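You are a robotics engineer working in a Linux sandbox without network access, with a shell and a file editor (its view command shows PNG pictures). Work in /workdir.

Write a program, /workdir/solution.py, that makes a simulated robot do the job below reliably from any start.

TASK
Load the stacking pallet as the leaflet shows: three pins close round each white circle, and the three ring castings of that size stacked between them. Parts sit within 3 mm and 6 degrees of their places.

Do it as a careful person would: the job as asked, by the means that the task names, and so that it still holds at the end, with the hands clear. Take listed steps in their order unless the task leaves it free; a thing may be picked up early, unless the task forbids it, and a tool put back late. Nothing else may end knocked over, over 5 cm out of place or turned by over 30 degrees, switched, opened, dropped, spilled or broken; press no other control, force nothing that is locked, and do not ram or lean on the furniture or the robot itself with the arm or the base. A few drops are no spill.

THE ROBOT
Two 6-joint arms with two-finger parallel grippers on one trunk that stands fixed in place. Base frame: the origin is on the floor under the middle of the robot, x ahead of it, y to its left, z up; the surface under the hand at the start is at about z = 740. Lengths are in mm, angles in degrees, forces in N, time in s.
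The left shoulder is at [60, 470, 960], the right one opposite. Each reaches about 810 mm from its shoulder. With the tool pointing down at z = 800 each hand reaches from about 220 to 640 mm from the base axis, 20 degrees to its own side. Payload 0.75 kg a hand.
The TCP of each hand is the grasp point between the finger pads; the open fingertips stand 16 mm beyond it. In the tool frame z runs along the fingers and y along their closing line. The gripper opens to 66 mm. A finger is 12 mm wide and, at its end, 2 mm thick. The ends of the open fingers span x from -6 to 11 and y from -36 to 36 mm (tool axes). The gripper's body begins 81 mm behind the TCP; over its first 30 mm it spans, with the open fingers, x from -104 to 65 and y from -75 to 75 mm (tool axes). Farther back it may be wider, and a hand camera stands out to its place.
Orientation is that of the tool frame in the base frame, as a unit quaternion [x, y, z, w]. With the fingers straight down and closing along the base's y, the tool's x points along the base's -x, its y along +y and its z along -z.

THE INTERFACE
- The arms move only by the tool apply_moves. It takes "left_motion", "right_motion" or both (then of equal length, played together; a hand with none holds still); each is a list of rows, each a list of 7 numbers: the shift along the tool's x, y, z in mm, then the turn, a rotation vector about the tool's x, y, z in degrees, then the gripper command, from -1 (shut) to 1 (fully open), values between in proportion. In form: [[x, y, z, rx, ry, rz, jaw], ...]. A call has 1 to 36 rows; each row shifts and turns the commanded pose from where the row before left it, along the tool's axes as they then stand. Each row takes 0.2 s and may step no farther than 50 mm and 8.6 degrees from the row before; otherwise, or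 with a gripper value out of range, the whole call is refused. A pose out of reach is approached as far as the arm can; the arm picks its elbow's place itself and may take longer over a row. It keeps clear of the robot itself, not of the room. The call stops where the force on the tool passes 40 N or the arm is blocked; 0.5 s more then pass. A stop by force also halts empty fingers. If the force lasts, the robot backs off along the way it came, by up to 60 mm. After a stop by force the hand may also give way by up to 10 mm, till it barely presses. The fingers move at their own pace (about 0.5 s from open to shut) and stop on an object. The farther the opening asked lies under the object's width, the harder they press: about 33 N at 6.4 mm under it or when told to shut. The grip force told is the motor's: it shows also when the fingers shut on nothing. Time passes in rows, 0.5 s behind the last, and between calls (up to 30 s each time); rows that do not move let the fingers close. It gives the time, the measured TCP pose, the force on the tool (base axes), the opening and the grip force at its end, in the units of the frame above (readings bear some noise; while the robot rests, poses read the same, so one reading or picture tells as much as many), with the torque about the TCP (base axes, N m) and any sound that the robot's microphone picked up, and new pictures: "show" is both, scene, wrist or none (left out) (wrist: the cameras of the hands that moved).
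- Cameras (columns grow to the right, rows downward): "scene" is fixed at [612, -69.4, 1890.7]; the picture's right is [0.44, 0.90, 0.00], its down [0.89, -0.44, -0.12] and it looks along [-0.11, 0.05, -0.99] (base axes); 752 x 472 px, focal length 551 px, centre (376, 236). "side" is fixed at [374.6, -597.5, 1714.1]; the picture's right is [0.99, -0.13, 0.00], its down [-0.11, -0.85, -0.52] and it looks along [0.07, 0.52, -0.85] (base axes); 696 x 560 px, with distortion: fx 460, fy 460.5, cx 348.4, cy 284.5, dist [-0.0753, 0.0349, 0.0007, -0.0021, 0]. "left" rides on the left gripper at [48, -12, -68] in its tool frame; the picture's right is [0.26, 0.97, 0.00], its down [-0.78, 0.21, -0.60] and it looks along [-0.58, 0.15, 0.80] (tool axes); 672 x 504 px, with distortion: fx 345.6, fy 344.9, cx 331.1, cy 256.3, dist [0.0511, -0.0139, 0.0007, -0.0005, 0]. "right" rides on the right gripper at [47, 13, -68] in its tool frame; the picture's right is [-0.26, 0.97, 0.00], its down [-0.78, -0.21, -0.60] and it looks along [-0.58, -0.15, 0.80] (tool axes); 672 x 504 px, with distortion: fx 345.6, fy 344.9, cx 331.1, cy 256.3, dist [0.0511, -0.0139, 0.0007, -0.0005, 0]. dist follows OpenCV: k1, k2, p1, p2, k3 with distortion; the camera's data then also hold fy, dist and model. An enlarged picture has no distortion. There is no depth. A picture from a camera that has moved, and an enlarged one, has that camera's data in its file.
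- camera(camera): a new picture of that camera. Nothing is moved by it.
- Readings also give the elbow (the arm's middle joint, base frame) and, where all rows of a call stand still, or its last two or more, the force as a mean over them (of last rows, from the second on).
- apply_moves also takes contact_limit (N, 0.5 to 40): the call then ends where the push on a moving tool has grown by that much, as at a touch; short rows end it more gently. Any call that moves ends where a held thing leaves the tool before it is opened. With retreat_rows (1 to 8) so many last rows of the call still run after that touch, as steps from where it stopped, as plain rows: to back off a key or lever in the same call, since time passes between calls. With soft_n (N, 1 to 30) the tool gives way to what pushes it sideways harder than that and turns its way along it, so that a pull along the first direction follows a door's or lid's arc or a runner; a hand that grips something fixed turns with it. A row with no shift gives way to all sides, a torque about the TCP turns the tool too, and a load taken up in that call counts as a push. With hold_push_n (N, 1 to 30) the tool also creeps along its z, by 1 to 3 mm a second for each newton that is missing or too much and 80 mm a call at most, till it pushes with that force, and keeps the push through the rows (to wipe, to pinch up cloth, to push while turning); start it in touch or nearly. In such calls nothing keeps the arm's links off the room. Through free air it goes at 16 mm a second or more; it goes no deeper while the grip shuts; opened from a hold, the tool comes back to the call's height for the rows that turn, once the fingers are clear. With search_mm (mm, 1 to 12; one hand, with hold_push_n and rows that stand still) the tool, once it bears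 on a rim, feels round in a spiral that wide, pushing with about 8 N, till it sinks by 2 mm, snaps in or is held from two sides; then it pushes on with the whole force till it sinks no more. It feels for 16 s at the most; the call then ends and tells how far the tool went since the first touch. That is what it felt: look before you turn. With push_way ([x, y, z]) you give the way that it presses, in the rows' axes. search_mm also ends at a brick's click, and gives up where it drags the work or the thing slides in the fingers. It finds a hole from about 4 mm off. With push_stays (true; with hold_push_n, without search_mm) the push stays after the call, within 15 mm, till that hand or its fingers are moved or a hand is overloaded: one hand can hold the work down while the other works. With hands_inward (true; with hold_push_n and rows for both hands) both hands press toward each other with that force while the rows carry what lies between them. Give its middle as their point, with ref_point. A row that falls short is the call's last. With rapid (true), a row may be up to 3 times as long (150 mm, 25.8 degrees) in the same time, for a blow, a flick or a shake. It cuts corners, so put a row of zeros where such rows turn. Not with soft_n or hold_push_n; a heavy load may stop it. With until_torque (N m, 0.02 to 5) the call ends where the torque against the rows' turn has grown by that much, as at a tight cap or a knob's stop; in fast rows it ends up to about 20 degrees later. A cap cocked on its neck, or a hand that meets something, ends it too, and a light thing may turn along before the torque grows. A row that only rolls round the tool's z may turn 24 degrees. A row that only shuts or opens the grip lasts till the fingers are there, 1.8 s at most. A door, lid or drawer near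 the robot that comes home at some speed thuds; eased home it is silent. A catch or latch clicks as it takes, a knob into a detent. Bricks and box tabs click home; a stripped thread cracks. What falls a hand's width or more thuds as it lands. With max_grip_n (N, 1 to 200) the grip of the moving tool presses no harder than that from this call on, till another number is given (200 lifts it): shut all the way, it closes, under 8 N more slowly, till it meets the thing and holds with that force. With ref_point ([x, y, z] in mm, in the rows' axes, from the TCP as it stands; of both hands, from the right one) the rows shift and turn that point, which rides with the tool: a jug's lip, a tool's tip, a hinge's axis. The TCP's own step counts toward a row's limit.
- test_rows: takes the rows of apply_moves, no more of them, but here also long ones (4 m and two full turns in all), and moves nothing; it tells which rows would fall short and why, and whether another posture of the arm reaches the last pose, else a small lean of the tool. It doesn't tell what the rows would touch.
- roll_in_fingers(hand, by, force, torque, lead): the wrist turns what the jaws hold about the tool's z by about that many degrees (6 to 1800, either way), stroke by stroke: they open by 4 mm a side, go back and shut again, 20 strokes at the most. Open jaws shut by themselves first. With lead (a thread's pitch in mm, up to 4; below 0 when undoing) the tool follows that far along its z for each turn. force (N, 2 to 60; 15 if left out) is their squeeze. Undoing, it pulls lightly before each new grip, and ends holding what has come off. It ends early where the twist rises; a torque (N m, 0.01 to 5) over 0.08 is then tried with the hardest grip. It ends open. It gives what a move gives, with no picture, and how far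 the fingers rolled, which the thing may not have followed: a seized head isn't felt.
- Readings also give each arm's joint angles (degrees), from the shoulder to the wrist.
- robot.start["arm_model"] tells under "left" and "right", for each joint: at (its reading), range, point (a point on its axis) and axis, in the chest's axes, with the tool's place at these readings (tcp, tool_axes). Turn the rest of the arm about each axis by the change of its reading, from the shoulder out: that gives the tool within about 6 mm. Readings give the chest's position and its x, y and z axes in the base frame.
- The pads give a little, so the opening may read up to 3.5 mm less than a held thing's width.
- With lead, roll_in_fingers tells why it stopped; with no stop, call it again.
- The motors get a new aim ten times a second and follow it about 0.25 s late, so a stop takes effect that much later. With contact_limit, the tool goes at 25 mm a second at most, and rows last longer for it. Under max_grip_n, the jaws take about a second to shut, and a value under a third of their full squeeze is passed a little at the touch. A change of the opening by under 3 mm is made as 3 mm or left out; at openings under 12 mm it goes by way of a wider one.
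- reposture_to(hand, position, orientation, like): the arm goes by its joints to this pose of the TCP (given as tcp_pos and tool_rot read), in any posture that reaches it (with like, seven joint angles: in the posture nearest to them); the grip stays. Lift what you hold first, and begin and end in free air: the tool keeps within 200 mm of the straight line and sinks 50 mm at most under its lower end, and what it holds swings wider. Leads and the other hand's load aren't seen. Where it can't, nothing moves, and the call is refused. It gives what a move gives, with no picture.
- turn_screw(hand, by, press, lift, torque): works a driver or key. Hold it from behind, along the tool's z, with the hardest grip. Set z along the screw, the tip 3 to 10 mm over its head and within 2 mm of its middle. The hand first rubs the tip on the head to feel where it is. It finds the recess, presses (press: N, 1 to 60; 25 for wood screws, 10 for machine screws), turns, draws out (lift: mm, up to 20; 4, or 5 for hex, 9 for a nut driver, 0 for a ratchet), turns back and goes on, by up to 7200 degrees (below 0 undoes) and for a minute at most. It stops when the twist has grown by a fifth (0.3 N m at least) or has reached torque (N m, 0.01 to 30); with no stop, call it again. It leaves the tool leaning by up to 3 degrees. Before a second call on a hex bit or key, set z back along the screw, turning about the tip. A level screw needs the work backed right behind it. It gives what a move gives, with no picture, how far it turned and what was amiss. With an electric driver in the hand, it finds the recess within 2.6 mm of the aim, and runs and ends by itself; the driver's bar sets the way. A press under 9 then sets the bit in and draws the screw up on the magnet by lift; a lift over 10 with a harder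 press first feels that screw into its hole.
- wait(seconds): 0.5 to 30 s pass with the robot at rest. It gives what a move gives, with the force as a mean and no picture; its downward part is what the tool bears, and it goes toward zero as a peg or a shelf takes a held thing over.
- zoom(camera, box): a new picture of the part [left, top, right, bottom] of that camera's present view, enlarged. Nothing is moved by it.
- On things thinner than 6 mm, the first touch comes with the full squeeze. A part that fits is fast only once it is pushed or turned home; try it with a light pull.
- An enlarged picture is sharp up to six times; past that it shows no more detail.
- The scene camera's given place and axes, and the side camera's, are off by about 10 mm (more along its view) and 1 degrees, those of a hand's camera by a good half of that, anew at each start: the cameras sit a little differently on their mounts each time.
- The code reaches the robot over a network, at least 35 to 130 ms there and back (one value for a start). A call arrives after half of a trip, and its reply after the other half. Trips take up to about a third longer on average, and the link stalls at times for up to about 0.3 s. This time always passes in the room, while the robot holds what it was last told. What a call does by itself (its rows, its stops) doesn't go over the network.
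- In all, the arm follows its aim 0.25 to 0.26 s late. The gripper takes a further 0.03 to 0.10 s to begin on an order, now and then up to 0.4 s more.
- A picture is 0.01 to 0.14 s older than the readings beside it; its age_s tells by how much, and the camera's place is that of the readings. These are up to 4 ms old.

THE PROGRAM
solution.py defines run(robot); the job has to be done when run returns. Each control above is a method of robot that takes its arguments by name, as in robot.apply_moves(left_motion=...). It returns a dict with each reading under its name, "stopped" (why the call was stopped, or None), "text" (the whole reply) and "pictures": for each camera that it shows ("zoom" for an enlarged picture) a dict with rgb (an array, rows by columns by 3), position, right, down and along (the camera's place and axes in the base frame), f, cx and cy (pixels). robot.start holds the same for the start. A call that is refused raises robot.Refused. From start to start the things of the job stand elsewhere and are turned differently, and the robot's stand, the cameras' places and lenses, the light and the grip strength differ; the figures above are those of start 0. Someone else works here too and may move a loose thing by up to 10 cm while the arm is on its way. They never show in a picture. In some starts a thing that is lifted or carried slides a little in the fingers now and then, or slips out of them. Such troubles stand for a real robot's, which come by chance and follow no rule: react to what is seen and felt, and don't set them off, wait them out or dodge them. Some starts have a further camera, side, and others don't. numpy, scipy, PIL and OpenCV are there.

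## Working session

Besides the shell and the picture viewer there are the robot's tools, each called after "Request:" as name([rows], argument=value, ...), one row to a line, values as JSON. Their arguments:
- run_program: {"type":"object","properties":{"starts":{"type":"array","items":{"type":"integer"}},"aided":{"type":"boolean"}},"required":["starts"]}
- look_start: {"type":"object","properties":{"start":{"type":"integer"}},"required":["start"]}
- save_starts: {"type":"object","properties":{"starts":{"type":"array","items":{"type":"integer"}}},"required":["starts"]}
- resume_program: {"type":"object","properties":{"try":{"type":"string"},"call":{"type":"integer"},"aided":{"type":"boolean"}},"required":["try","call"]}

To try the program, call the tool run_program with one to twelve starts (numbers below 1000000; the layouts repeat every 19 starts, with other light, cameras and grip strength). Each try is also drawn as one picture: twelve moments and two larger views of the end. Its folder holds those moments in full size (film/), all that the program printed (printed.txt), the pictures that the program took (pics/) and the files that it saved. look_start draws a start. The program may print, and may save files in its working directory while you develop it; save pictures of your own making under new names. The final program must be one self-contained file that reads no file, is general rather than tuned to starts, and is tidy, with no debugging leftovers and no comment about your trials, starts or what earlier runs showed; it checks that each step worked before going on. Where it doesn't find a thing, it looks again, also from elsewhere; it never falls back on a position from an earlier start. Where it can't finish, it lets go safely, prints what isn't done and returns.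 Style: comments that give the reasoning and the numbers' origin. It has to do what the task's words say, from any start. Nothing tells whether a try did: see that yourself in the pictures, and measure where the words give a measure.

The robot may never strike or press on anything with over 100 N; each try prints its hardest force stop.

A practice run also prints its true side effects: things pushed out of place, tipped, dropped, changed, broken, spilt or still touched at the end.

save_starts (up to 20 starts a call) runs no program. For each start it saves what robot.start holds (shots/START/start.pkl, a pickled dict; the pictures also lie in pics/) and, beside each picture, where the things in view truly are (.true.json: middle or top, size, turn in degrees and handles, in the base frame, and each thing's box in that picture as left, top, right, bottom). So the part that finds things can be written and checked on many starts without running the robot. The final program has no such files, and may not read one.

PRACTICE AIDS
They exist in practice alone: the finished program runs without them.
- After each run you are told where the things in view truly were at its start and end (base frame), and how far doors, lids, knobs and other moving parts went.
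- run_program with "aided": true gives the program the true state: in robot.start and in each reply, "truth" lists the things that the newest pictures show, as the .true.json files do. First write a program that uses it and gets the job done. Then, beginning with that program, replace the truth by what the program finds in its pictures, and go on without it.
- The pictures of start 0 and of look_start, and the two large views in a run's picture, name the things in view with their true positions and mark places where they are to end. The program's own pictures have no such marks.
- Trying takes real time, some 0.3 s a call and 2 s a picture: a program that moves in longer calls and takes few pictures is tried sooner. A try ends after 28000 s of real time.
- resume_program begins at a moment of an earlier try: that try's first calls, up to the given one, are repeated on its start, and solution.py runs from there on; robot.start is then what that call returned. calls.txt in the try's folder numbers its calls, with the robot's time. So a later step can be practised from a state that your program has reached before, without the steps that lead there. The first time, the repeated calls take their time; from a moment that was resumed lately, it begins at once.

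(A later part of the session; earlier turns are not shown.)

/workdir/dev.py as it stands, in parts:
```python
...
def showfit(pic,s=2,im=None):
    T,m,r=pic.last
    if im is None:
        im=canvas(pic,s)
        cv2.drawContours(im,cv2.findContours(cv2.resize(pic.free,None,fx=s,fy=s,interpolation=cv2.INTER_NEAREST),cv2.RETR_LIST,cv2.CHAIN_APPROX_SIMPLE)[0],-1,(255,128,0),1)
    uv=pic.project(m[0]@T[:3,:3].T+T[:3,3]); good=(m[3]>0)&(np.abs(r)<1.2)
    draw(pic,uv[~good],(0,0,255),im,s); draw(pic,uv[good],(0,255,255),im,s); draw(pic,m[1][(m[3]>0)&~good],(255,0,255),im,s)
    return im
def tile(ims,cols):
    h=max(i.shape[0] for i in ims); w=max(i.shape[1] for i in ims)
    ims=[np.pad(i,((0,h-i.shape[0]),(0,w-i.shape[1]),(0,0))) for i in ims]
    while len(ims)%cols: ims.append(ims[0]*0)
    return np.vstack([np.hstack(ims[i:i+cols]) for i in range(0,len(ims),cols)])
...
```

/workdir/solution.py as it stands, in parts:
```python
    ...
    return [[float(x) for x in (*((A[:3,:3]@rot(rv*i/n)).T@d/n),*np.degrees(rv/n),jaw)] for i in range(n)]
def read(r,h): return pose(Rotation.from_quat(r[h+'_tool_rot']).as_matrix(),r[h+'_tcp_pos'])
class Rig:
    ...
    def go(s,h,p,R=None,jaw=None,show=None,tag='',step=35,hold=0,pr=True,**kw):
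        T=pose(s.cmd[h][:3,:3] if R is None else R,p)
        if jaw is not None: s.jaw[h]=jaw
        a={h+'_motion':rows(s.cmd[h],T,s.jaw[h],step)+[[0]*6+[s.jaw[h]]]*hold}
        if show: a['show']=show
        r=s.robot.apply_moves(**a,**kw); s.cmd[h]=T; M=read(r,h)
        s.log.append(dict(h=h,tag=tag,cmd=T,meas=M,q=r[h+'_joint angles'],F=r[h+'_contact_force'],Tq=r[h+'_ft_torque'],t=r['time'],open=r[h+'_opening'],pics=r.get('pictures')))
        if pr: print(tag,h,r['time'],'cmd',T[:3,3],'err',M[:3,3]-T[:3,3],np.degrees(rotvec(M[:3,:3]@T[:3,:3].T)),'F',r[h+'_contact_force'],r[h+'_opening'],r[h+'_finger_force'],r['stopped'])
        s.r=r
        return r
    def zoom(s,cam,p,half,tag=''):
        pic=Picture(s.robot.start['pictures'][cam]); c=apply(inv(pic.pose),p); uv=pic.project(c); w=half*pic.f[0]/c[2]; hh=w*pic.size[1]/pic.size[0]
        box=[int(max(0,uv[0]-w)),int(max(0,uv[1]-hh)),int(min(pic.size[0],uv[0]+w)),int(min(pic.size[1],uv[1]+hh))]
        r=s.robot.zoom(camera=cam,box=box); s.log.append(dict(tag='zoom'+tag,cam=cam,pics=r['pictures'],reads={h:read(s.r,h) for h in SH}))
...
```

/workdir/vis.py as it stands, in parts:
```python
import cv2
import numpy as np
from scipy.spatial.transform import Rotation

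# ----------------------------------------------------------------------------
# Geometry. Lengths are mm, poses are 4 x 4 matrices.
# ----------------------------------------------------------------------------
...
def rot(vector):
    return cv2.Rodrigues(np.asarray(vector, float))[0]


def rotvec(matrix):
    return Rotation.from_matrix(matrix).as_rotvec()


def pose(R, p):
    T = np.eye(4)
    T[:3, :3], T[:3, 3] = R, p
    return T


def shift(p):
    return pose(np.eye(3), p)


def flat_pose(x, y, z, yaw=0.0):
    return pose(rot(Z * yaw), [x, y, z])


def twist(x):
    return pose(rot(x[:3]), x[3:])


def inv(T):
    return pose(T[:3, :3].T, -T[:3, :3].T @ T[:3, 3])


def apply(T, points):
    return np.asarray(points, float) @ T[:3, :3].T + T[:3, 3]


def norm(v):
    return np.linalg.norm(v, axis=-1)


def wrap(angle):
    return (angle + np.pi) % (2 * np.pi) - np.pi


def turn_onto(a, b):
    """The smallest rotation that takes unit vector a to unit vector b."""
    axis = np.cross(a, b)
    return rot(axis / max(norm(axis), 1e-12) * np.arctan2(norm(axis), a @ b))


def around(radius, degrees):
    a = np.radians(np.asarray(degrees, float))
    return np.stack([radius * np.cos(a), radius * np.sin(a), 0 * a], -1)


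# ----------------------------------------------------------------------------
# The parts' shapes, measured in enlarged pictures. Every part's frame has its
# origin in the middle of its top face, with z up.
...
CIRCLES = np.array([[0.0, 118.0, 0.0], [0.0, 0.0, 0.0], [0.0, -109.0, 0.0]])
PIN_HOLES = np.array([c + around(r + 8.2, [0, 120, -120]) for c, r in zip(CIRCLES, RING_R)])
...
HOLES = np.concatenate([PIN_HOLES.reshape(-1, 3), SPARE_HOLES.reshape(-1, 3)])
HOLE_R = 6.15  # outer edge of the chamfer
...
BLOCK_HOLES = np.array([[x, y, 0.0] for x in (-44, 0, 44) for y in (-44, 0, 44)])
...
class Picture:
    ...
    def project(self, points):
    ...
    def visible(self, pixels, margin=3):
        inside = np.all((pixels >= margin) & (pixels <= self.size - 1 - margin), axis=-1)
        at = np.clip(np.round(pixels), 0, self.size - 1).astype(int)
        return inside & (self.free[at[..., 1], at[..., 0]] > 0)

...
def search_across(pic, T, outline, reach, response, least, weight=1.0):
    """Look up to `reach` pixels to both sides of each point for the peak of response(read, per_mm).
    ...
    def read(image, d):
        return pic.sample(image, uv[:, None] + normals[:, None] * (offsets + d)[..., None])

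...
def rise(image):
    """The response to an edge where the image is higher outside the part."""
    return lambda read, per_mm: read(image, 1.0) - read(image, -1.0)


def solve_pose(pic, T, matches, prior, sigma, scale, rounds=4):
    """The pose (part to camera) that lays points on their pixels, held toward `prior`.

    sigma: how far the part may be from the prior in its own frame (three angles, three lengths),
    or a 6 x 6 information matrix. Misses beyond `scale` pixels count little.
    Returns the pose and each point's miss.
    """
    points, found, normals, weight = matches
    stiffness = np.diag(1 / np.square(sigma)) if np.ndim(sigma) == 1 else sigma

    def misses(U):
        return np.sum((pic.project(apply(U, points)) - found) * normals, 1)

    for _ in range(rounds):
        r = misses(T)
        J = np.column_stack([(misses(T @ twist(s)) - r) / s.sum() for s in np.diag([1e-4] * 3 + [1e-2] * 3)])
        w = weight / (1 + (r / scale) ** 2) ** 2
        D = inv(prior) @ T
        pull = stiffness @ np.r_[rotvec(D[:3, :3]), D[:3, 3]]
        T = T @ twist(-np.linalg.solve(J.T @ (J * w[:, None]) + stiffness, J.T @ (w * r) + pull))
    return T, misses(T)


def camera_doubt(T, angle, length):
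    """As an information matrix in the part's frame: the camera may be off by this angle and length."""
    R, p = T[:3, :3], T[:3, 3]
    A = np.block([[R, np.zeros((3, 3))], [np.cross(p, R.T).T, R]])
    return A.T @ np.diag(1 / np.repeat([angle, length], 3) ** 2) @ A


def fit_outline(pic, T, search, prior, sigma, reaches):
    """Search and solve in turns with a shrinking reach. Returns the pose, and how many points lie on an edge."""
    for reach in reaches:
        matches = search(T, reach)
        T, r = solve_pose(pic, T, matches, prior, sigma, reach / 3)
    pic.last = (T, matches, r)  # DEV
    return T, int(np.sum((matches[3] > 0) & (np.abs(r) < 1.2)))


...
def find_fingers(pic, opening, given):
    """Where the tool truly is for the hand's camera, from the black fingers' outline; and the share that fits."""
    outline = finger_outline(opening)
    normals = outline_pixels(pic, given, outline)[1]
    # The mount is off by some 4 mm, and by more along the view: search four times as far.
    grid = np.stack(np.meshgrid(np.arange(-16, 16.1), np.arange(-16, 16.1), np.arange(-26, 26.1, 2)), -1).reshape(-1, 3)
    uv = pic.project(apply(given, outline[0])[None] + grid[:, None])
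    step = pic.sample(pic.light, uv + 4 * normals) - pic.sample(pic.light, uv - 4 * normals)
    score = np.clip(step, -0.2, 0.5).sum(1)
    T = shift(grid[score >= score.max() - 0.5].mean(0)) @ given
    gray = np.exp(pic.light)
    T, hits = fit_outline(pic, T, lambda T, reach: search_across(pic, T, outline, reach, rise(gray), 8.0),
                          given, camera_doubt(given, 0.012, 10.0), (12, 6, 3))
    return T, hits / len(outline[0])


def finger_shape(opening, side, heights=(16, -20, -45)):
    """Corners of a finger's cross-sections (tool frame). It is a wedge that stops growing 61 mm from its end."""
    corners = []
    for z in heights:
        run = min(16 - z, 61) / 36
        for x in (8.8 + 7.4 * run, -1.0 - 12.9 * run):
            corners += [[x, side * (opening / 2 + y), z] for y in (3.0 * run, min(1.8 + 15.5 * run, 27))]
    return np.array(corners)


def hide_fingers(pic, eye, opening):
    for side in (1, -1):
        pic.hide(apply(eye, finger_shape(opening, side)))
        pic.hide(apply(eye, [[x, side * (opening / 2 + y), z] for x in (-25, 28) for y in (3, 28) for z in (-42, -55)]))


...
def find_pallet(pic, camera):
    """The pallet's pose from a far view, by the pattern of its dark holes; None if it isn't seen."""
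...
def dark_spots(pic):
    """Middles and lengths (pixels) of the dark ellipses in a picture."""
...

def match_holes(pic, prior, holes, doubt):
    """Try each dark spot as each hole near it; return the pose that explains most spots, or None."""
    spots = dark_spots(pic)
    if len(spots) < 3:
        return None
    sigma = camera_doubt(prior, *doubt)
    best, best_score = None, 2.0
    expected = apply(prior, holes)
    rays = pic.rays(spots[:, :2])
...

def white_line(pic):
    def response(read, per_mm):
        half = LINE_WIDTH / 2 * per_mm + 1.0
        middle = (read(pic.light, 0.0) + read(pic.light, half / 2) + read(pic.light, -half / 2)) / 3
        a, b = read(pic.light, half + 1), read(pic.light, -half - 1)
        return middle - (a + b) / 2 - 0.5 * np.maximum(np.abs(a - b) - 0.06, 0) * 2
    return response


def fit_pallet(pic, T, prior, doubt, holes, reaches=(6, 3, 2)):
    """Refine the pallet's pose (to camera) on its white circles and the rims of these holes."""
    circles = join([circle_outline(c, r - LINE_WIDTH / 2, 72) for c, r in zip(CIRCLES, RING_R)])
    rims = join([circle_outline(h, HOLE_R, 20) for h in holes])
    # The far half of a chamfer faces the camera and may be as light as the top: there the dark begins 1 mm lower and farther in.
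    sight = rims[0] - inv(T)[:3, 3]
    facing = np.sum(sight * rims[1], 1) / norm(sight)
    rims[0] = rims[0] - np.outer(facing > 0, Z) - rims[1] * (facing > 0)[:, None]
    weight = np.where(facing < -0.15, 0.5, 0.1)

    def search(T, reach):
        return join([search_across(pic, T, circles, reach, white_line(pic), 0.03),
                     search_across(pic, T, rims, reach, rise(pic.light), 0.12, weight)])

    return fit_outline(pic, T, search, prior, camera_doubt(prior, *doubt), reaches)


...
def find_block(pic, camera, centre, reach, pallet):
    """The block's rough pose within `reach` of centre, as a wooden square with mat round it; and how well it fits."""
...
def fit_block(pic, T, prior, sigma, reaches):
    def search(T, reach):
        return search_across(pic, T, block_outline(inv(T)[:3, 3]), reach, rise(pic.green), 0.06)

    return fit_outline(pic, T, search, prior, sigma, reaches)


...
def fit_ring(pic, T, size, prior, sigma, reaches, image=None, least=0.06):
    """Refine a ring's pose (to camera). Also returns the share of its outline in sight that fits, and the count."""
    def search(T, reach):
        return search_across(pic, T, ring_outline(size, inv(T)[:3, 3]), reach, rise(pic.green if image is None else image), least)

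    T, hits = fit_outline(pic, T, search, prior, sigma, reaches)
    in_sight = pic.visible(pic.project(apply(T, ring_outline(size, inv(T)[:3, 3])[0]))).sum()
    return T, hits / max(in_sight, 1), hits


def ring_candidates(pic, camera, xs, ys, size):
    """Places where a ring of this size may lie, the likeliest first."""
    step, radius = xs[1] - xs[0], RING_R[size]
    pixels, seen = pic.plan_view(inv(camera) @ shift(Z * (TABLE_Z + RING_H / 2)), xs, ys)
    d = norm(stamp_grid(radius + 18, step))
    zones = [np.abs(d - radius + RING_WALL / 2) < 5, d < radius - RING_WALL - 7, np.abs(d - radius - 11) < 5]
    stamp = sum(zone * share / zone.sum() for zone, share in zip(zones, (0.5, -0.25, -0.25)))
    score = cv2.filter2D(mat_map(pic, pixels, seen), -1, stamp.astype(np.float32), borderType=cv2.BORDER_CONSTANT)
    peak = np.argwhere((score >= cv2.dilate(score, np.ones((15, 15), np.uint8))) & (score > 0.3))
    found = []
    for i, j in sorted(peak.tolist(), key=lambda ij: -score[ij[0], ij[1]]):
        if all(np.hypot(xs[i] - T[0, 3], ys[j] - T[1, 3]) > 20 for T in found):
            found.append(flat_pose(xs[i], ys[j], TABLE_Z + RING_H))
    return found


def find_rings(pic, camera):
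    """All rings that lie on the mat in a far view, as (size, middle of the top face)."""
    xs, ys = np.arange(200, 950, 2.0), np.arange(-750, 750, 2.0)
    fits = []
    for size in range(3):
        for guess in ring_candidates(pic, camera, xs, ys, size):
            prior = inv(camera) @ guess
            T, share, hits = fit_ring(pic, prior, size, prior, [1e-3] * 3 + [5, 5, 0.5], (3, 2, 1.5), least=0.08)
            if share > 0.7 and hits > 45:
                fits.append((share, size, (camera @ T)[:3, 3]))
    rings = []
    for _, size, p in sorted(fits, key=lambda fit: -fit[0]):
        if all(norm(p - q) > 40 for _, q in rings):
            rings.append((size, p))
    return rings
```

```bash
cd /workdir; python3 - <<'EOF'
s=open('vis.py').read()
s=s.replace("import cv2\nimport numpy as np\n","from collections import namedtuple\n\nimport cv2\nimport numpy as np\n")
a=s.index('def solve_pose'); b=s.index('# ----------------------------------------------------------------------------\n# The fingers')
s=s[:a]+'''def solve_pose(pic, T, matches, prior, doubt, scale, rounds=4):
    """The pose (part to camera) that lays points on their pixels, held toward `prior`.

    doubt: covariance of the prior (three angles, three lengths, in the part's frame).
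    Misses beyond `scale` pixels count little. Returns the pose, each point's miss and the pose's covariance.
    """
    points, found, normals, weight = matches
    stiffness = np.linalg.inv(doubt)

    def misses(U):
        return np.sum((pic.project(apply(U, points)) - found) * normals, 1)

    for _ in range(rounds):
        r = misses(T)
        J = np.column_stack([(misses(T @ twist(s)) - r) / s.sum() for s in np.diag([1e-4] * 3 + [1e-2] * 3)])
        w = weight / (1 + (r / scale) ** 2) ** 2
        covariance = np.linalg.inv(J.T @ (J * w[:, None]) + stiffness)
        T = T @ twist(-covariance @ (J.T @ (w * r) + stiffness @ difference(prior, T)))
    return T, misses(T), covariance


Fit = namedtuple("Fit", "pose hits share covariance")


def fit_outline(pic, T, search, prior, doubt, reaches):
    """Search and solve in turns with a shrinking reach; count the points in sight that end on an edge."""
    for reach in reaches:
        matches = search(T, reach)
        T, r, covariance = solve_pose(pic, T, matches, prior, doubt, reach / 3)
    pic.last = (T, matches, r)  # DEV
    hits = int(np.sum((matches[3] > 0) & (np.abs(r) < 1.2)))
    return Fit(T, hits, hits / max(pic.visible(pic.project(apply(T, matches[0]))).sum(), 1), covariance)


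'''+s[b:]
s=s.replace('''def around(radius''','''def difference(A, B):
    """The small turn and shift, in A's frame, that lead from pose A to pose B."""
    D = inv(A) @ B
    return np.r_[rotvec(D[:3, :3]), D[:3, 3]]


def adjoint(T):
    """Carries a small turn and shift from the frame T into the frame that T is given in."""
    R, p = T[:3, :3], T[:3, 3]
    return np.block([[R, np.zeros((3, 3))], [np.cross(p, R.T).T, R]])


def spread(degrees, mm):
    """A pose's covariance from its standard errors, one for all axes or one for each."""
    return np.diag(np.r_[np.radians(degrees) * np.ones(3), mm * np.ones(3)] ** 2)


def carried(T, covariance):
    return adjoint(T) @ covariance @ adjoint(T).T


def around(radius''')
a=s.index('    T, hits = fit_outline(pic, T, lambda T, reach: search_across(pic, T, outline'); b=s.index('def finger_shape')
s=s[:a]+'''    return fit_outline(pic, T, lambda T, reach: search_across(pic, T, outline, reach, rise(gray), 8.0),
                       given, carried(inv(given), spread(0.7, 10.0)), (12, 6, 3))


'''+s[b:]
s=s.replace("outline; and the share that fits.","outline.")
a=s.index('def match_holes'); b=s.index('def white_line')
s=s[:a]+'''def match_holes(pic, prior, doubt, holes):
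    """Try each dark spot as each hole near it; return the pose that explains most spots, or None."""
    spots = dark_spots(pic)
    if len(spots) < 3:
        return None
    best, best_score = None, 2.0
    expected = apply(prior, holes)
    rays = pic.rays(spots[:, :2])
    both_ways = np.tile(np.eye(2), (len(holes), 1))
    for hole, point in zip(holes, expected):
        if not pic.visible(pic.project(point), -40):
            continue
        way = point / norm(point)
        gate = (5 + 2.5 * np.sqrt(np.trace(carried(shift(-hole), doubt)[3:, 3:]))) / norm(point)
        for ray in rays[rays @ way > np.cos(gate)]:
            T = pose(turn_onto(way, ray), 0) @ prior
            for reach in (9.0, 6.0, 3.0):
                points = apply(T, holes)
                per_mm = pic.f[0] / np.maximum(points[:, 2], 1)
                gap = norm(pic.project(points)[:, None] - spots[:, :2]) / per_mm[:, None]
                gap[np.abs(np.log(spots[:, 2] / (2 * HOLE_R * per_mm[:, None]))) > 0.6] = np.inf
                near = gap.min(1) < reach
                if near.sum() < 3:
                    break
                matches = (np.repeat(holes, 2, 0), np.repeat(spots[gap.argmin(1), :2], 2, 0), both_ways, np.repeat(near / 2, 2))
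                T, r, _ = solve_pose(pic, T, matches, prior, doubt, 3 * reach, rounds=2)
            else:
                d = difference(prior, T)
                score = np.sum(near / (1 + (norm(r.reshape(-1, 2)) / per_mm) ** 2)) - 0.05 * d @ np.linalg.solve(doubt, d)
                if score > best_score:
                    best, best_score = T, score
    return best


'''+s[b:]
s=s.replace("return fit_outline(pic, T, search, prior, camera_doubt(prior, *doubt), reaches)","return fit_outline(pic, T, search, prior, doubt, reaches)")
s=s.replace("prior, sigma, reaches","prior, doubt, reaches")
a=s.index('    T, hits = fit_outline(pic, T, search, prior, doubt, reaches)\n    in_sight'); b=s.index('def ring_candidates')
s=s[:a]+"    return fit_outline(pic, T, search, prior, doubt, reaches)\n\n\n"+s[b:]
s=s.replace(" Also returns the share of its outline in sight that fits, and the count.","")
s=s.replace('''            T, share, hits = fit_ring(pic, prior, size, prior, [1e-3] * 3 + [5, 5, 0.5], (3, 2, 1.5), least=0.08)
            if share > 0.7 and hits > 45:
                fits.append((share, size, (camera @ T)[:3, 3]))''','''            fit = fit_ring(pic, prior, size, prior, spread(0.05, np.array([5, 5, 1])), (3, 2, 1.5))
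            if fit.share > 0.7 and fit.hits > 45:
                fits.append((fit.share, size, (camera @ fit.pose)[:3, 3]))''')
open('vis.py','w').write(s)
EOF
cat > arm.py <<'EOF'


# ----------------------------------------------------------------------------
# An arm: soft joints with friction, and readings that are a little off.
# ----------------------------------------------------------------------------

class Trouble(Exception):
    """A step did not work; the message says what was seen or felt."""


MAX_OPENING = 66.0
# Measured on slow moves, in degrees, shoulder to wrist: how far the command must lead a joint before it slides.
FRICTION = np.radians([0.28, 0.85, 0.66, 0.15, 0.40, 0.32])
PARK_RADIUS, PARK_Z = 220.0, 1040.0


def tool_axes(heading, tilt):
    """Fingers down, leaning `tilt` toward `heading`; the closing line stays level, the camera trails."""
    return rot(Z * heading) @ rot(Y * (np.pi - tilt))


class Arm:
    def __init__(self, robot, name):
        self.robot, self.name = robot, name
        model = robot.start["arm_model"][name]
        points = np.array(model["point"])
        self.shoulder = points[1] + robot.start["chest position"]
        self.outward = np.sign(self.shoulder[1])
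        self.links = norm(np.diff([points[1], points[3], points[5], model["tcp"]], axis=0))
        self.take_readings(robot.start)
        # The shoulder's reading counts from the upper arm's main tube, not from the line to the elbow.
        self.shoulder_limit = np.radians(model["range"][1][1] - model["at"][1]) + self.joints(self.read)[1]

        self.jaw = MAX_OPENING
        self.load = 0.0  # kg in the fingers
        self.eye = inv(Picture(robot.start["pictures"][name]).pose) @ self.read  # tool to camera

        # Rows are relative to the commanded pose, which isn't told, so it is tracked here.
        self.aim = None
        self.trim = np.zeros(6)  # how far the middle of each joint's dead band lies from the expected sag
        self.side = np.zeros(6)  # where the command stands in each dead band, -1 to 1

        # A Kalman filter learns from every picture how the true pose differs from the read one (see error_terms).
        sigma = np.r_[np.radians([2.5] * 6 + [1.5] * 4 + [2.0] * 3), np.diag(spread(1.0, 8.0)) ** 0.5,
                      np.diag(spread(0.7, 3.0)) ** 0.5, np.diag(spread(0.3, 1.0)) ** 0.5]
        self.error, self.error_covariance = np.zeros(len(sigma)), np.diag(sigma ** 2)
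        self.last_seen = self.read

    def take_readings(self, reply):
        self.read = pose(Rotation.from_quat(reply[self.name + "_tool_rot"]).as_matrix(), reply[self.name + "_tcp_pos"])
        self.opening = reply[self.name + "_opening"]
        self.force = np.array(reply[self.name + "_contact_force"])

    # -- Kinematics: waist, shoulder, elbow, and a wrist whose three axes meet.

    def joints(self, T):
        upper, fore, hand = self.links
        w = T[:3, 3] - T[:3, 2] * hand - self.shoulder
        d = min(norm(w), upper + fore - 0.01)
        line = np.arctan2(np.hypot(w[0], w[1]), w[2])
        a = line - np.arccos((upper ** 2 + d * d - fore ** 2) / (2 * upper * d))
        b = line + np.arccos((fore ** 2 + d * d - upper ** 2) / (2 * fore * d))
        waist = np.arctan2(w[1], w[0])
        R = (rot(Z * waist) @ rot(Y * b)).T @ T[:3, :3]
        return np.array([waist, a, b - a, np.arctan2(R[1, 2], R[0, 2]), np.arccos(R[2, 2]), np.arctan2(R[2, 1], -R[2, 0])])

    def chain(self, q):
        """The tool's pose, and the turn and shift (base axes, at the TCP) that each joint gives it."""
        T, axes, points = shift(self.shoulder), [], []
        for angle, axis, length in zip(q, (Z, Y, Y, Z, Y, Z), (0, *self.links[:2], 0, 0, self.links[2])):
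            axes.append(T[:3, :3] @ axis)
            points.append(T[:3, 3])
            T = T @ pose(rot(axis * angle), 0) @ shift(Z * length)
        return T, np.vstack([np.transpose(axes), np.cross(axes, T[:3, 3] - np.array(points)).T])

    def strain(self, T):
        """0 for an easy pose, 1 at the end of what the arm can still move well in."""
        _, shoulder, elbow, forearm, wrist, hand = np.degrees(self.joints(T))
        return max(0.0, (50 - elbow) / 30, 1 + (shoulder - np.degrees(self.shoulder_limit) + 2) / 10, (elbow - 135) / 15,
                   (35 - wrist) / 20, (wrist - 105) / 15, (abs(forearm) - 60) / 50, (abs(hand) - 110) / 40)

    # -- Read and true poses

    def error_terms(self, T):
        """What may part the true pose from the read one, as columns of turn and shift at the TCP.

        An offset of each joint; the give of the pitch joints under the arm's weight and under a load;
        the place of the arm's base; that of the tool on the wrist; and a local remainder.
        """
        q = self.joints(T)
        J = self.chain(q)[1]
        upper, fore, hand = np.sin(q[1]), np.sin(q[1] + q[2]), np.hypot(T[0, 2], T[1, 2])
        weight = J[:, [1, 1, 2, 4]] * [upper, fore, fore, hand]
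        load = J[:, [1, 2, 4]] * [upper + fore, fore, hand] * self.load / 2
        return np.hstack([J, weight, load, adjoint(shift(self.shoulder - T[:3, 3])), adjoint(pose(T[:3, :3], 0)), np.eye(6)])

    def to_true(self, T):
        e = self.error_terms(T) @ self.error
        return pose(rot(e[:3]) @ T[:3, :3], T[:3, 3] + e[3:])

    def to_read(self, T):
        guess = T
        for _ in range(3):
            e = self.error_terms(guess) @ self.error
            guess = pose(rot(-e[:3]) @ T[:3, :3], T[:3, 3] - e[3:])
        return guess

    @property
    def tool(self):
        return self.to_true(self.read)

    @property
    def camera(self):
        return self.tool @ inv(self.eye)

    def doubt(self, part):
        """How unsure the camera's pose is, as the covariance of the part's pose in its own frame."""
        # The remainder drifts as the arm moves: about 1 mm and 0.3 degrees over a hand's width.
        moved = difference(self.last_seen, self.read)
        way = min(norm(moved[3:]) / 100 + norm(moved[:3]) / 0.5, 3.0)
        self.error_covariance[-6:, -6:] += spread(0.3, 1.0) * (way + 0.02)
        self.last_seen = self.read
        H = self.error_terms(self.read)
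        return carried(inv(part) @ shift(self.tool[:3, 3]), H @ self.error_covariance @ H.T)

    def learn(self, part, fit, part_doubt=0.0):
        """Take in that the part, whose pose is known to within part_doubt, was seen at fit.pose."""
        seen, expected = part @ inv(fit.pose) @ self.eye, self.tool
        surprise = np.r_[rotvec(seen[:3, :3] @ expected[:3, :3].T), seen[:3, 3] - expected[:3, 3]]
        # The readings' own steps are 0.1 degrees and 0.1 mm.
        noise = carried(shift(-expected[:3, 3]) @ part, fit.covariance + part_doubt) + spread(0.1, 0.15)
        H, P = self.error_terms(self.read), self.error_covariance
        gain = P @ H.T @ np.linalg.inv(H @ P @ H.T + noise)
        self.error, self.error_covariance = self.error + gain @ surprise, P - gain @ H @ P

    def look(self, hidden=True):
        reply = self.robot.camera(camera=self.name)
        pic = Picture(reply["pictures"][self.name])
        if hidden:
            hide_fingers(pic, self.eye, self.opening)
        return pic

    # -- Moving

    def sag(self, q):
        """By how much the command must lie above the joints' place to carry the arm and its load (measured)."""
        upper, fore, hand = np.sin(q[1]), np.sin(q[1] + q[2]), np.sin(q[1] + q[2] + q[4])
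        own = np.array([0, 1.5 * upper + 0.2 * fore, 0.7 * fore, 0, 0, 0])
        extra = np.array([0, 0.64 * (upper + fore) + 0.42 * hand, 0.74 * fore + 0.5 * hand, 0, 3.0 * hand, 0])
        return -np.radians(own + extra * self.load) + self.trim

    def send(self, rows, **options):
        """Play rows; False if the call was cut short."""
        command = 2 * self.jaw / MAX_OPENING - 1
        for k in range(0, len(rows), 36):
            motion = [[*map(float, row), command] for row in rows[k:k + 36]]
            reply = self.robot.apply_moves(**{self.name + "_motion": motion}, **options)
            self.take_readings(reply)
            self.reply = reply  # DEV
            if reply["stopped"] or "short" in reply["text"]:
                print("CUT", self.name, reply["stopped"], [l for l in reply["text"].split("\n") if "short" in l])  # DEV
                return False
        return True

    def reposture(self, T):
        """Go to a read pose by an absolute command, after which the commanded pose is known."""
        q = self.joints(T)
        self.trim = np.zeros(6)
        aim = self.chain(q + self.sag(q))[0]
        reply = self.robot.reposture_to(hand=self.name, position=aim[:3, 3].tolist(),
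                                        orientation=Rotation.from_matrix(aim[:3, :3]).as_quat().tolist())
        self.take_readings(reply)
        self.aim = aim
        self.update_bands(np.zeros(6))

    def update_bands(self, moved):
        """A joint that has just slid lies at the edge of its dead band; one that stuck lies within it."""
        q = self.joints(self.read)
        lead = wrap(self.joints(self.aim) - q) - self.sag(q)
        slid = (np.abs(moved) > np.radians(0.08)) & (moved * self.side > 0) & (np.abs(self.side) > 0.9)
        self.side = np.where(slid, self.side, np.clip(lead / FRICTION, -1, 1))
        self.trim = self.trim + lead - self.side * FRICTION

    def follow(self, path, free=True, rest=1):
        """Lead the tool through these read poses, one a row, with the sag and the friction allowed for.

        free: nothing is touched on the way, so the end tells where the dead bands lie.
        Returns False if the move was cut short.
        """
        first = before = self.joints(self.read)
        rows = []
        for T in path:
            q = self.joints(T)
            # A joint that is to move by 0.04 degrees or more is pushed to that edge of its band.
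            self.side = np.clip(self.side + wrap(q - before) / np.radians(0.02), -1, 1)
            aim = self.chain(q + self.sag(q) + self.side * FRICTION)[0]
            step = difference(self.aim, aim)
            n = int(max(norm(step[3:]) / 49, np.degrees(norm(step[:3])) / 8.4)) + 1
            rows += [np.r_[rot(-step[:3] * k / n) @ step[3:] / n, np.degrees(step[:3]) / n] for k in range(n)]
            self.aim, before = aim, q
        whole = self.send(rows + [np.zeros(6)] * rest)
        q = self.joints(self.read)
        if not whole:
            # After a stop the command is set back to about where the tool is.
            self.aim = self.chain(q + self.sag(q))[0]
            self.side = np.zeros(6)
        elif free:
            self.update_bands(wrap(q - first))
        return whole

    def line(self, T, speed=15.0, **options):
        """Straight to a true pose, at about `speed` mm a row, easing out so that the joints don't coast on."""
        start, goal = self.read, self.to_read(T)
        step = difference(start, goal)
        n = int(max(norm(step[3:]), norm(step[:3]) * 300) / speed * 1.3) + 1
        return self.follow([start @ twist(step * np.sin(np.pi / 2 * k / n)) for k in range(1, n + 1)], **options)

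    def miss(self, T, point=(0, 0, 0)):
        """How far a point of the tool is from where it would be at T: across, up, and the turn in degrees."""
        tool = self.tool
        d = apply(tool, point) - apply(T, point)
        return norm(d[:2]), d[2], np.degrees(norm(difference(tool, T)[:3]))

    def settle(self, T, within=0.7, point=(0, 0, 0), speed=15.0):
        """Go to a true pose in free air and correct until the point is `within` mm of its place across."""
        for _ in range(6):
            if not self.line(T, speed):
                raise Trouble("the %s arm was stopped on its way" % self.name)
            across, up, turn = self.miss(T, point)
            print("   settle %.1f %.1f %.1f" % (across, up, turn))  # DEV
            if across < within and abs(up) < 2 * within and turn < 0.5 + within / 2:
                break

    def grip(self, opening):
        self.jaw = opening
        self.send([np.zeros(6)])

    def polar(self, T):
        """Distance and bearing from the shoulder, height, and the tool's turn from plumb and facing outward."""
        d = T[:3, 3] - self.shoulder
        bearing = np.arctan2(d[1], d[0])
        return np.r_[np.hypot(d[0], d[1]), bearing, T[2, 3], rotvec(rot(-Z * bearing) @ T[:3, :3] @ tool_axes(0, 0).T)]

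    def from_polar(self, p):
        position = self.shoulder * [1, 1, 0] + rot(Z * p[1]) @ [p[0], 0, p[2]]
        return pose(rot(Z * p[1]) @ rot(p[3:]) @ tool_axes(0, 0), position)

    def travel(self, T, height):
        """To a true pose by way of a level swing round the shoulder with the TCP at `height` or above."""
        start, goal = self.polar(self.read), self.polar(self.to_read(T))
        level = height + goal[2] - T[2, 3]
        corners = [start, start.copy(), goal.copy(), goal]
        corners[1][2], corners[2][2] = max(start[2], level), max(goal[2], level)
        path = []
        for a, b in zip(corners, corners[1:]):
            d = b - a
            far = max(norm([d[0], d[1] * max(a[0], b[0]), d[2]]) / 32, np.degrees(abs(d[1]) + norm(d[3:])) / 6)
            if far > 0.05:
                n = int(far * 1.3) + 2
                path += [self.from_polar(a + d * (1 - np.cos(np.pi * k / n)) / 2) for k in range(1, n + 1)]
        if path and not self.follow(path):
            raise Trouble("the %s arm was stopped on its way" % self.name)

    def parked_pose(self):
        """Folded and swung 60 degrees outward: clear of the other arm, and of the scene camera's view of the mat."""
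        return self.from_polar(np.array([PARK_RADIUS, self.outward * np.radians(60), PARK_Z, 0, 0, 0]))
EOF
cat > devhook.py <<'EOF'


import pickle
np.set_printoptions(precision=1, suppress=True, linewidth=200)
LOG = []
def note(tag, arm=None, pic=None, **kw):
    if arm is not None:
        kw.update(arm=arm.name, read=arm.read, tool=arm.tool, eye=arm.eye, opening=arm.opening)
    if pic is not None:
        kw.update(key=pic.key, last=getattr(pic, 'last', None))
    LOG.append(dict(tag=tag, **kw))
    pickle.dump(LOG, open('log.pkl', 'wb'))
_init = Picture.__init__
def _init2(self, data):
    _init(self, data); self.key = int(np.asarray(data['rgb'])[::7, ::7].astype(np.int64).sum())
Picture.__init__ = _init2
EOF
cat >> dev.py <<'EOF'
def runlog(d):
    import os
    L=pickle.load(open(d+'/log.pkl','rb'))
    if os.path.exists(d+'/keys.pkl'): K=pickle.load(open(d+'/keys.pkl','rb'))
    else:
        K={int(cv2.imread(f)[::7,::7].astype(np.int64).sum()):f for f in glob.glob(d+'/pics/*.png')}; pickle.dump(K,open(d+'/keys.pkl','wb'))
    for l in L:
        if 'key' in l: l['file']=K.get(l['key'])
    return L
def getpic(l,hide=True):
    import vis
    p=vis.Picture(load(l['file']))
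    if l.get('last') is not None: p.last=l['last']
    if hide and 'eye' in l: vis.hide_fingers(p,l['eye'],l['opening'])
    return p
EOF
cat > exp.py <<'EOF'
def box_round(pic, camera, point, half):
    c = apply(inv(camera), point); uv = pic.project(c); w = half * pic.f[0] / c[2]
    return [int(max(0, uv[0] - w)), int(max(0, uv[1] - w)), int(min(pic.size[0], uv[0] + w)), int(min(pic.size[1], uv[1] + w))]
def see_pallet(arm, P, tag, holes=HOLES):
    pic = arm.look(); prior = inv(arm.camera) @ P; doubt = 4 * arm.doubt(P)
    T = match_holes(pic, prior, doubt, holes)
    fit = fit_pallet(pic, prior if T is None else T, prior, doubt, holes)
    before = arm.tool; arm.learn(P, fit); d = difference(before, arm.tool)
    print(tag, T is not None, fit.hits, round(fit.share, 2), 'change', np.degrees(d[:3]), d[3:], 'sd', np.sqrt(np.diag(doubt))[3:] / 2)
    note(tag, arm, pic, P=P)
    return pic
def grip_pose(point, heading, tilt, at):
    R = tool_axes(heading, tilt); return pose(R, point - R @ at)
def run(robot):
    L, R = Arm(robot, 'left'), Arm(robot, 'right')
    for a in (L, R): a.reposture(a.read); a.travel(a.parked_pose(), 1040); print(a.miss(a.parked_pose()))
    scene = Picture(robot.camera(camera='scene')['pictures']['scene'])
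    P = find_pallet(scene, scene.pose)
    z = Picture(robot.zoom(camera='scene', box=box_round(scene, scene.pose, P[:3, 3], 170))['pictures']['zoom'])
    prior = inv(z.pose) @ P; doubt = carried(inv(prior), spread(1.5, 25))
    T = match_holes(z, prior, spread(2, 4), HOLES); fit = fit_pallet(z, T, prior, doubt, HOLES); print(fit.hits, fit.share)
    cam = P @ inv(fit.pose); print(difference(z.pose, cam)); note('scene', None, scene, cam=cam, P=P); note('zoom', None, z)
    a = R
    c = apply(P, CIRCLES[2]); hd = np.arctan2(*(c - a.shoulder)[1::-1])
    a.travel(pose(tool_axes(hd, 0.15), c + [-10, 0, 150]), 960)
    pic = a.look(False); f = find_fingers(pic, a.opening, a.eye); print('fingers', f.share, difference(a.eye, f.pose)); a.eye = f.pose
    prior = inv(a.camera) @ P; doubt = spread(3, 25); hide_fingers(pic, a.eye, a.opening)
    fit = fit_pallet(pic, match_holes(pic, prior, doubt, HOLES), prior, doubt, HOLES)
    Q = a.camera @ fit.pose; c2 = apply(Q, CIRCLES[2]); Q = flat_pose(0, 0, 762, rotvec(P[:3, :3])[2]); Q[:2, 3] = (c2 - Q[:3, :3] @ CIRCLES[2])[:2]
    print('anchor', difference(P, Q)); cam = Q @ inv(P) @ cam; P = Q
    a.doubt(P); a.learn(P, fit); note('first', a, pic, P=P)
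    print([(s, p) for s, p in find_rings(scene, cam)])
    B, q = find_block(scene, cam, [450, 0], 450, P); print('block', B[:3, 3], q)
    order = np.argsort(norm(apply(B, BLOCK_HOLES) - a.shoulder))
    for k, (hole, tilt) in enumerate(((PIN_HOLES[1, 0], 38), (PIN_HOLES[1, 2], 25), (PIN_HOLES[2, 2], 8))):
        tilt = np.radians(tilt); at = np.array([4, 0, 13.])
        src = lambda: apply(B, BLOCK_HOLES[order[k]])
        hd = np.arctan2(*(src() - a.shoulder)[1::-1])
        a.grip(66)
        for up, back in ((130, 130 * np.tan(tilt) + 10), (80, 0)):
            a.travel(grip_pose(src() + Z * up - rot(Z * hd) @ X * min(back, 40) , hd, tilt if back == 0 else 0.1, at), 900)
            pic = a.look()
            loose = spread(np.array([.05, .05, 3]), np.array([8, 8, .2])) if back else spread(np.array([.05, .05, .5]), np.array([1, 1, .2]))
            if back: B, q = find_block(pic, a.camera, B[:3, 3], 40, P) if k == 0 else (B, 0)
            prior = inv(a.camera) @ B; doubt = 4 * a.doubt(B) + loose
            fit = fit_block(pic, prior, prior, doubt, (20, 10, 5, 2.5)); a.learn(B, fit, loose)
            Q = a.camera @ fit.pose; d = difference(B, Q); print('block', q, fit.hits, fit.share, np.degrees(d[:3]), d[3:])
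            B = flat_pose(Q[0, 3], Q[1, 3], 762, rotvec(Q[:3, :3])[2]); note('block', a, pic, B=B)
        a.grip(30)
        a.settle(grip_pose(src() + Z * 58, hd, tilt, at), point=at)
        a.settle(grip_pose(src() + Z * 36, hd, tilt, at), point=at, speed=8)
        note('pregrip', a, a.look(), B=B)
        t0 = a.tool; a.grip(0); print('closed', a.opening, a.reply['right_finger_force'], difference(t0, a.tool)[3:], a.force)
        pin = inv(a.tool) @ shift(src())
        note('grip', a, a.look(), pin=pin)
        a.load = 0.07
        a.line(shift(Z * 35) @ a.tool, 6); print('lifted', a.opening, a.force)
        note('lift', a, a.look(), pin=pin)
        dst = apply(P, hole); hd = np.arctan2(*(dst - a.shoulder)[1::-1])
        goal = lambda up: flat_pose(*(dst + Z * up), hd - np.arctan2(*(t0[:3, 1] * [1, -1, 1])[:2]) * -1 * -1) @ inv(pin)
        goal = lambda up: grip_pose(dst + Z * (36 + up), hd, tilt, at)
        a.travel(goal(80), 900); print('strain', a.strain(a.read))
        see_pallet(a, P, 'high'); LOG[-1]['pin'] = pin
        a.settle(goal(26), 1.5); see_pallet(a, P, 'low'); LOG[-1]['pin'] = pin
        a.settle(goal(20), 0.5, inv(goal(0))[:3, :3] @ (dst - goal(0)[:3, 3])); see_pallet(a, P, 'lower'); LOG[-1]['pin'] = pin
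        note('zoom', None, Picture(robot.zoom(camera='right', box=[200, 0, 470, 230])['pictures']['zoom']))
        a.line(goal(-3), 3, free=False); print('in?', a.miss(goal(0)), a.force)
        note('in', a, a.look(), pin=pin)
        a.grip(30); a.load = 0
        a.line(shift(Z * 50) @ a.tool); note('out', a, a.look(), P=P)
    a.travel(a.parked_pose(), 950)
EOF
cat vis.py arm.py devhook.py exp.py > solution.py; python3 -c "import solution"
```

```text
(no output)
```

Request:
run_program(starts=[0])

```text
start 0: the program crashed; ended at 39 s after 14 calls; force stops 0; side effects: none; picture: runs/007_start0/film.png
truly, at the start (base frame, mm): locating pin middle [330.0, -163.0, 781.0], turned -77.0 degrees; locating pin middle [340.0, -206.0, 781.0], turned -77.0 degrees; locating pin middle [350.0, -249.0, 781.0], turned -77.0 degrees; locating pin middle [373.0, -153.0, 781.0], turned -77.0 degrees; locating pin middle [383.0, -196.0, 781.0], turned -77.0 degrees; locating pin middle [393.0, -239.0, 781.0], turned -77.0 degrees; locating pin middle [416.0, -143.0, 781.0], turned -77.0 degrees; locating pin middle [426.0, -186.0, 781.0], turned -77.0 degrees; locating pin middle [436.0, -229.0, 781.0], turned -77.0 degrees; large ring casting middle [441.0, 275.0, 748.0], turned -93.0 degrees; large ring casting middle [592.0, 445.0, 748.0], turned 88.0 degrees; large ring casting middle [407.0, -435.0, 748.0], turned -32.0 degrees; medium ring casting middle [383.0, 384.0, 748.0], turned -121.0 degrees; medium ring casting middle [582.0, 312.0, 748.0], turned -65.0 degrees; medium ring casting middle [659.0, -397.0, 748.0], turned -22.0 degrees; small ring casting middle [709.0, 407.0, 748.0], turned -93.0 degrees
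truly, at the end (base frame, mm): locating pin middle [330.0, -163.0, 781.0], turned -77.0 degrees; locating pin middle [340.0, -206.0, 781.0], turned -77.0 degrees; locating pin middle [350.0, -249.0, 781.0], turned -77.0 degrees; locating pin middle [373.0, -153.0, 781.0], turned -77.0 degrees; locating pin middle [383.0, -196.0, 781.0], turned -77.0 degrees; locating pin middle [393.0, -239.0, 781.0], turned -77.0 degrees; locating pin middle [416.0, -143.0, 781.0], turned -77.0 degrees; locating pin middle [426.0, -186.0, 781.0], turned -77.0 degrees; locating pin middle [436.0, -229.0, 781.0], turned -77.0 degrees; large ring casting middle [441.0, 275.0, 748.0], turned -93.0 degrees; large ring casting middle [592.0, 445.0, 748.0], turned 88.0 degrees; large ring casting middle [407.0, -435.0, 748.0], turned -32.0 degrees; medium ring casting middle [383.0, 384.0, 748.0], turned -121.0 degrees; medium ring casting middle [582.0, 312.0, 748.0], turned -65.0 degrees; medium ring casting middle [659.0, -397.0, 748.0], turned -22.0 degrees; small ring casting middle [709.0, 407.0, 748.0], turned -93.0 degrees
(np.float64(2.400676082208736), np.float64(-1.7999999999999545), np.float64(0.6856941794253552))
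(np.float64(2.986481209935168), np.float64(-0.20000000000004547), np.float64(0.3755264018129536))
566 0.9826388888888888
[  0.    0.   -0.   -6.3  11.1 -24.6]
fingers 0.9868421052631579 [-0.   0.  -0.   0.2  2.4 -0.9]
anchor [  0.    0.    0.  -17.5   9.8   0. ]
[(1, array([576.6, 314.5, 755.9])), (2, array([ 524.7, -259.3,  755.9])), (1, array([ 653.1, -396.5,  755.9])), (2, array([701.1, 278.3, 755.9])), (1, array([377.6, 385.3, 755.9])), (2, array([703.8, 409.7, 755.9])), (0, array([586.4, 446.3, 755.9])), (0, array([ 402. , -432.5,  755.9]))]
block [ 376. -196.  762.] 0.8154639329349511
block 0.633340781183365 79 0.7452830188679245 [ 0.  -0.1 -0.1] [ 2.6  0.9 -0.1]
CUT right None ["right hand out of reach, approached as far as the arm can: row 11 (row 11: the arm can't take that pose from this posture; short by 9.0 mm and 0.0 degrees)"]
Traceback (most recent call last):
  File "solution.py", line 865, in run
    a.travel(grip_pose(src() + Z * up - rot(Z * hd) @ X * min(back, 40) , hd, tilt if back == 0 else 0.1, at), 900)
    ~~~~~~~~^^^^^^^^^^^^^^^^^^^^^^^^^^^^^^^^^^^^^^^^^^^^^^^^^^^^^^^^^^^^^^^^^^^^^^^^^^^^^^^^^^^^^^^^^^^^^^^^^^^^^^^
  File "solution.py", line 804, in travel
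    raise Trouble("the %s arm was stopped on its way" % self.name)
<run_path>.Trouble: the right arm was stopped on its way
```

```bash
cd /workdir; cat > /tmp/a.py <<'EOF'
import sys; sys.path.insert(0,'/workdir')
from dev import *
from solution import *
L=runlog('runs/007_start0'); l=L[0]; pic=getpic(l); cam=l['cam']
prior=inv(cam)@flat_pose(436,277,756)
fit=fit_ring(pic,prior,0,prior,spread(0.05,np.array([5,5,1])),(3,2,1.5)); print(fit.hits,fit.share)
print([T[:2,3] for T in ring_candidates(pic,cam,np.arange(200,950,2.),np.arange(-750,750,2.),0)])
u=pic.project(prior[:3,3]).astype(int); print(pic.green[u[1],u[0]-30:u[0]+30].round(2).tolist()[::2] and np.round(pic.green[u[1],u[0]-30:u[0]+30]*100).astype(int))
g2=np.log(pic.rgb[...,1]+10)-.5*np.log(pic.rgb[...,0]+10)-.5*np.log(pic.rgb[...,2]+10); print(np.round(g2[u[1],u[0]-30:u[0]+30]*100).astype(int))
a=showfit(pic,4)[(u[1]-50)*4:(u[1]+50)*4,(u[0]-50)*4:(u[0]+50)*4]
b=showfit(getpic(L[3]),1)
cv2.imwrite('v/a.png',tile([a,b],2))
class R: start=pickle.load(open('shots/0/start.pkl','rb'))
a=Arm(R,'right')
for d in (0,30,60,90):
    hd=np.arctan2(221,290)+np.radians(d)
    T=grip_pose(np.array([350,-249,842.]),hd,np.radians(38),np.array([4,0,13.])); print(d,np.degrees(a.joints(T)),a.strain(T))
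EOF
python3 /tmp/a.py
```

```text
7 0.07446808510638298
[array([604., 436.]), array([ 420., -444.]), array([454., 268.]), array([ 670., -406.]), array([594., 304.]), array([396., 374.])]
[17 16 17 18 18 17 17 17 17 16 15 14 11  6 -1 -5 -6 -7 -8 -7 -6 -5 -2  2  6  9 10 11 12 12 12 11 11  9  7  3 -2 -6 -7 -7 -7 -7 -7 -7 -4  0  6 12 15 17 18 18 19 18 18 18 19 19 18 18]
[21 21 22 22 22 21 21 21 22 21 21 20 18 14 10  7  5  4  4  4  5  6 10 15 16 17 16 17 17 18 18 17 18 19 21 19 13  7  4  4  4  4  4  5  6  9 14 18 20 21 22 23 23 22 22 22 23 23 22 22]
0 [  37.3   12.4  132.8  180.     3.3 -180. ] 2.3999999999999972
30 [  23.2   16.   127.7   75.6   26.3 -111.4] 0.4366795145148437
60 [  17.1   24.   115.2   54.3   48.3 -120.5] 0.2620724450880907
90 [  18.    33.    99.9   39.1   67.2 -131.4] 0.5360343859084509
```

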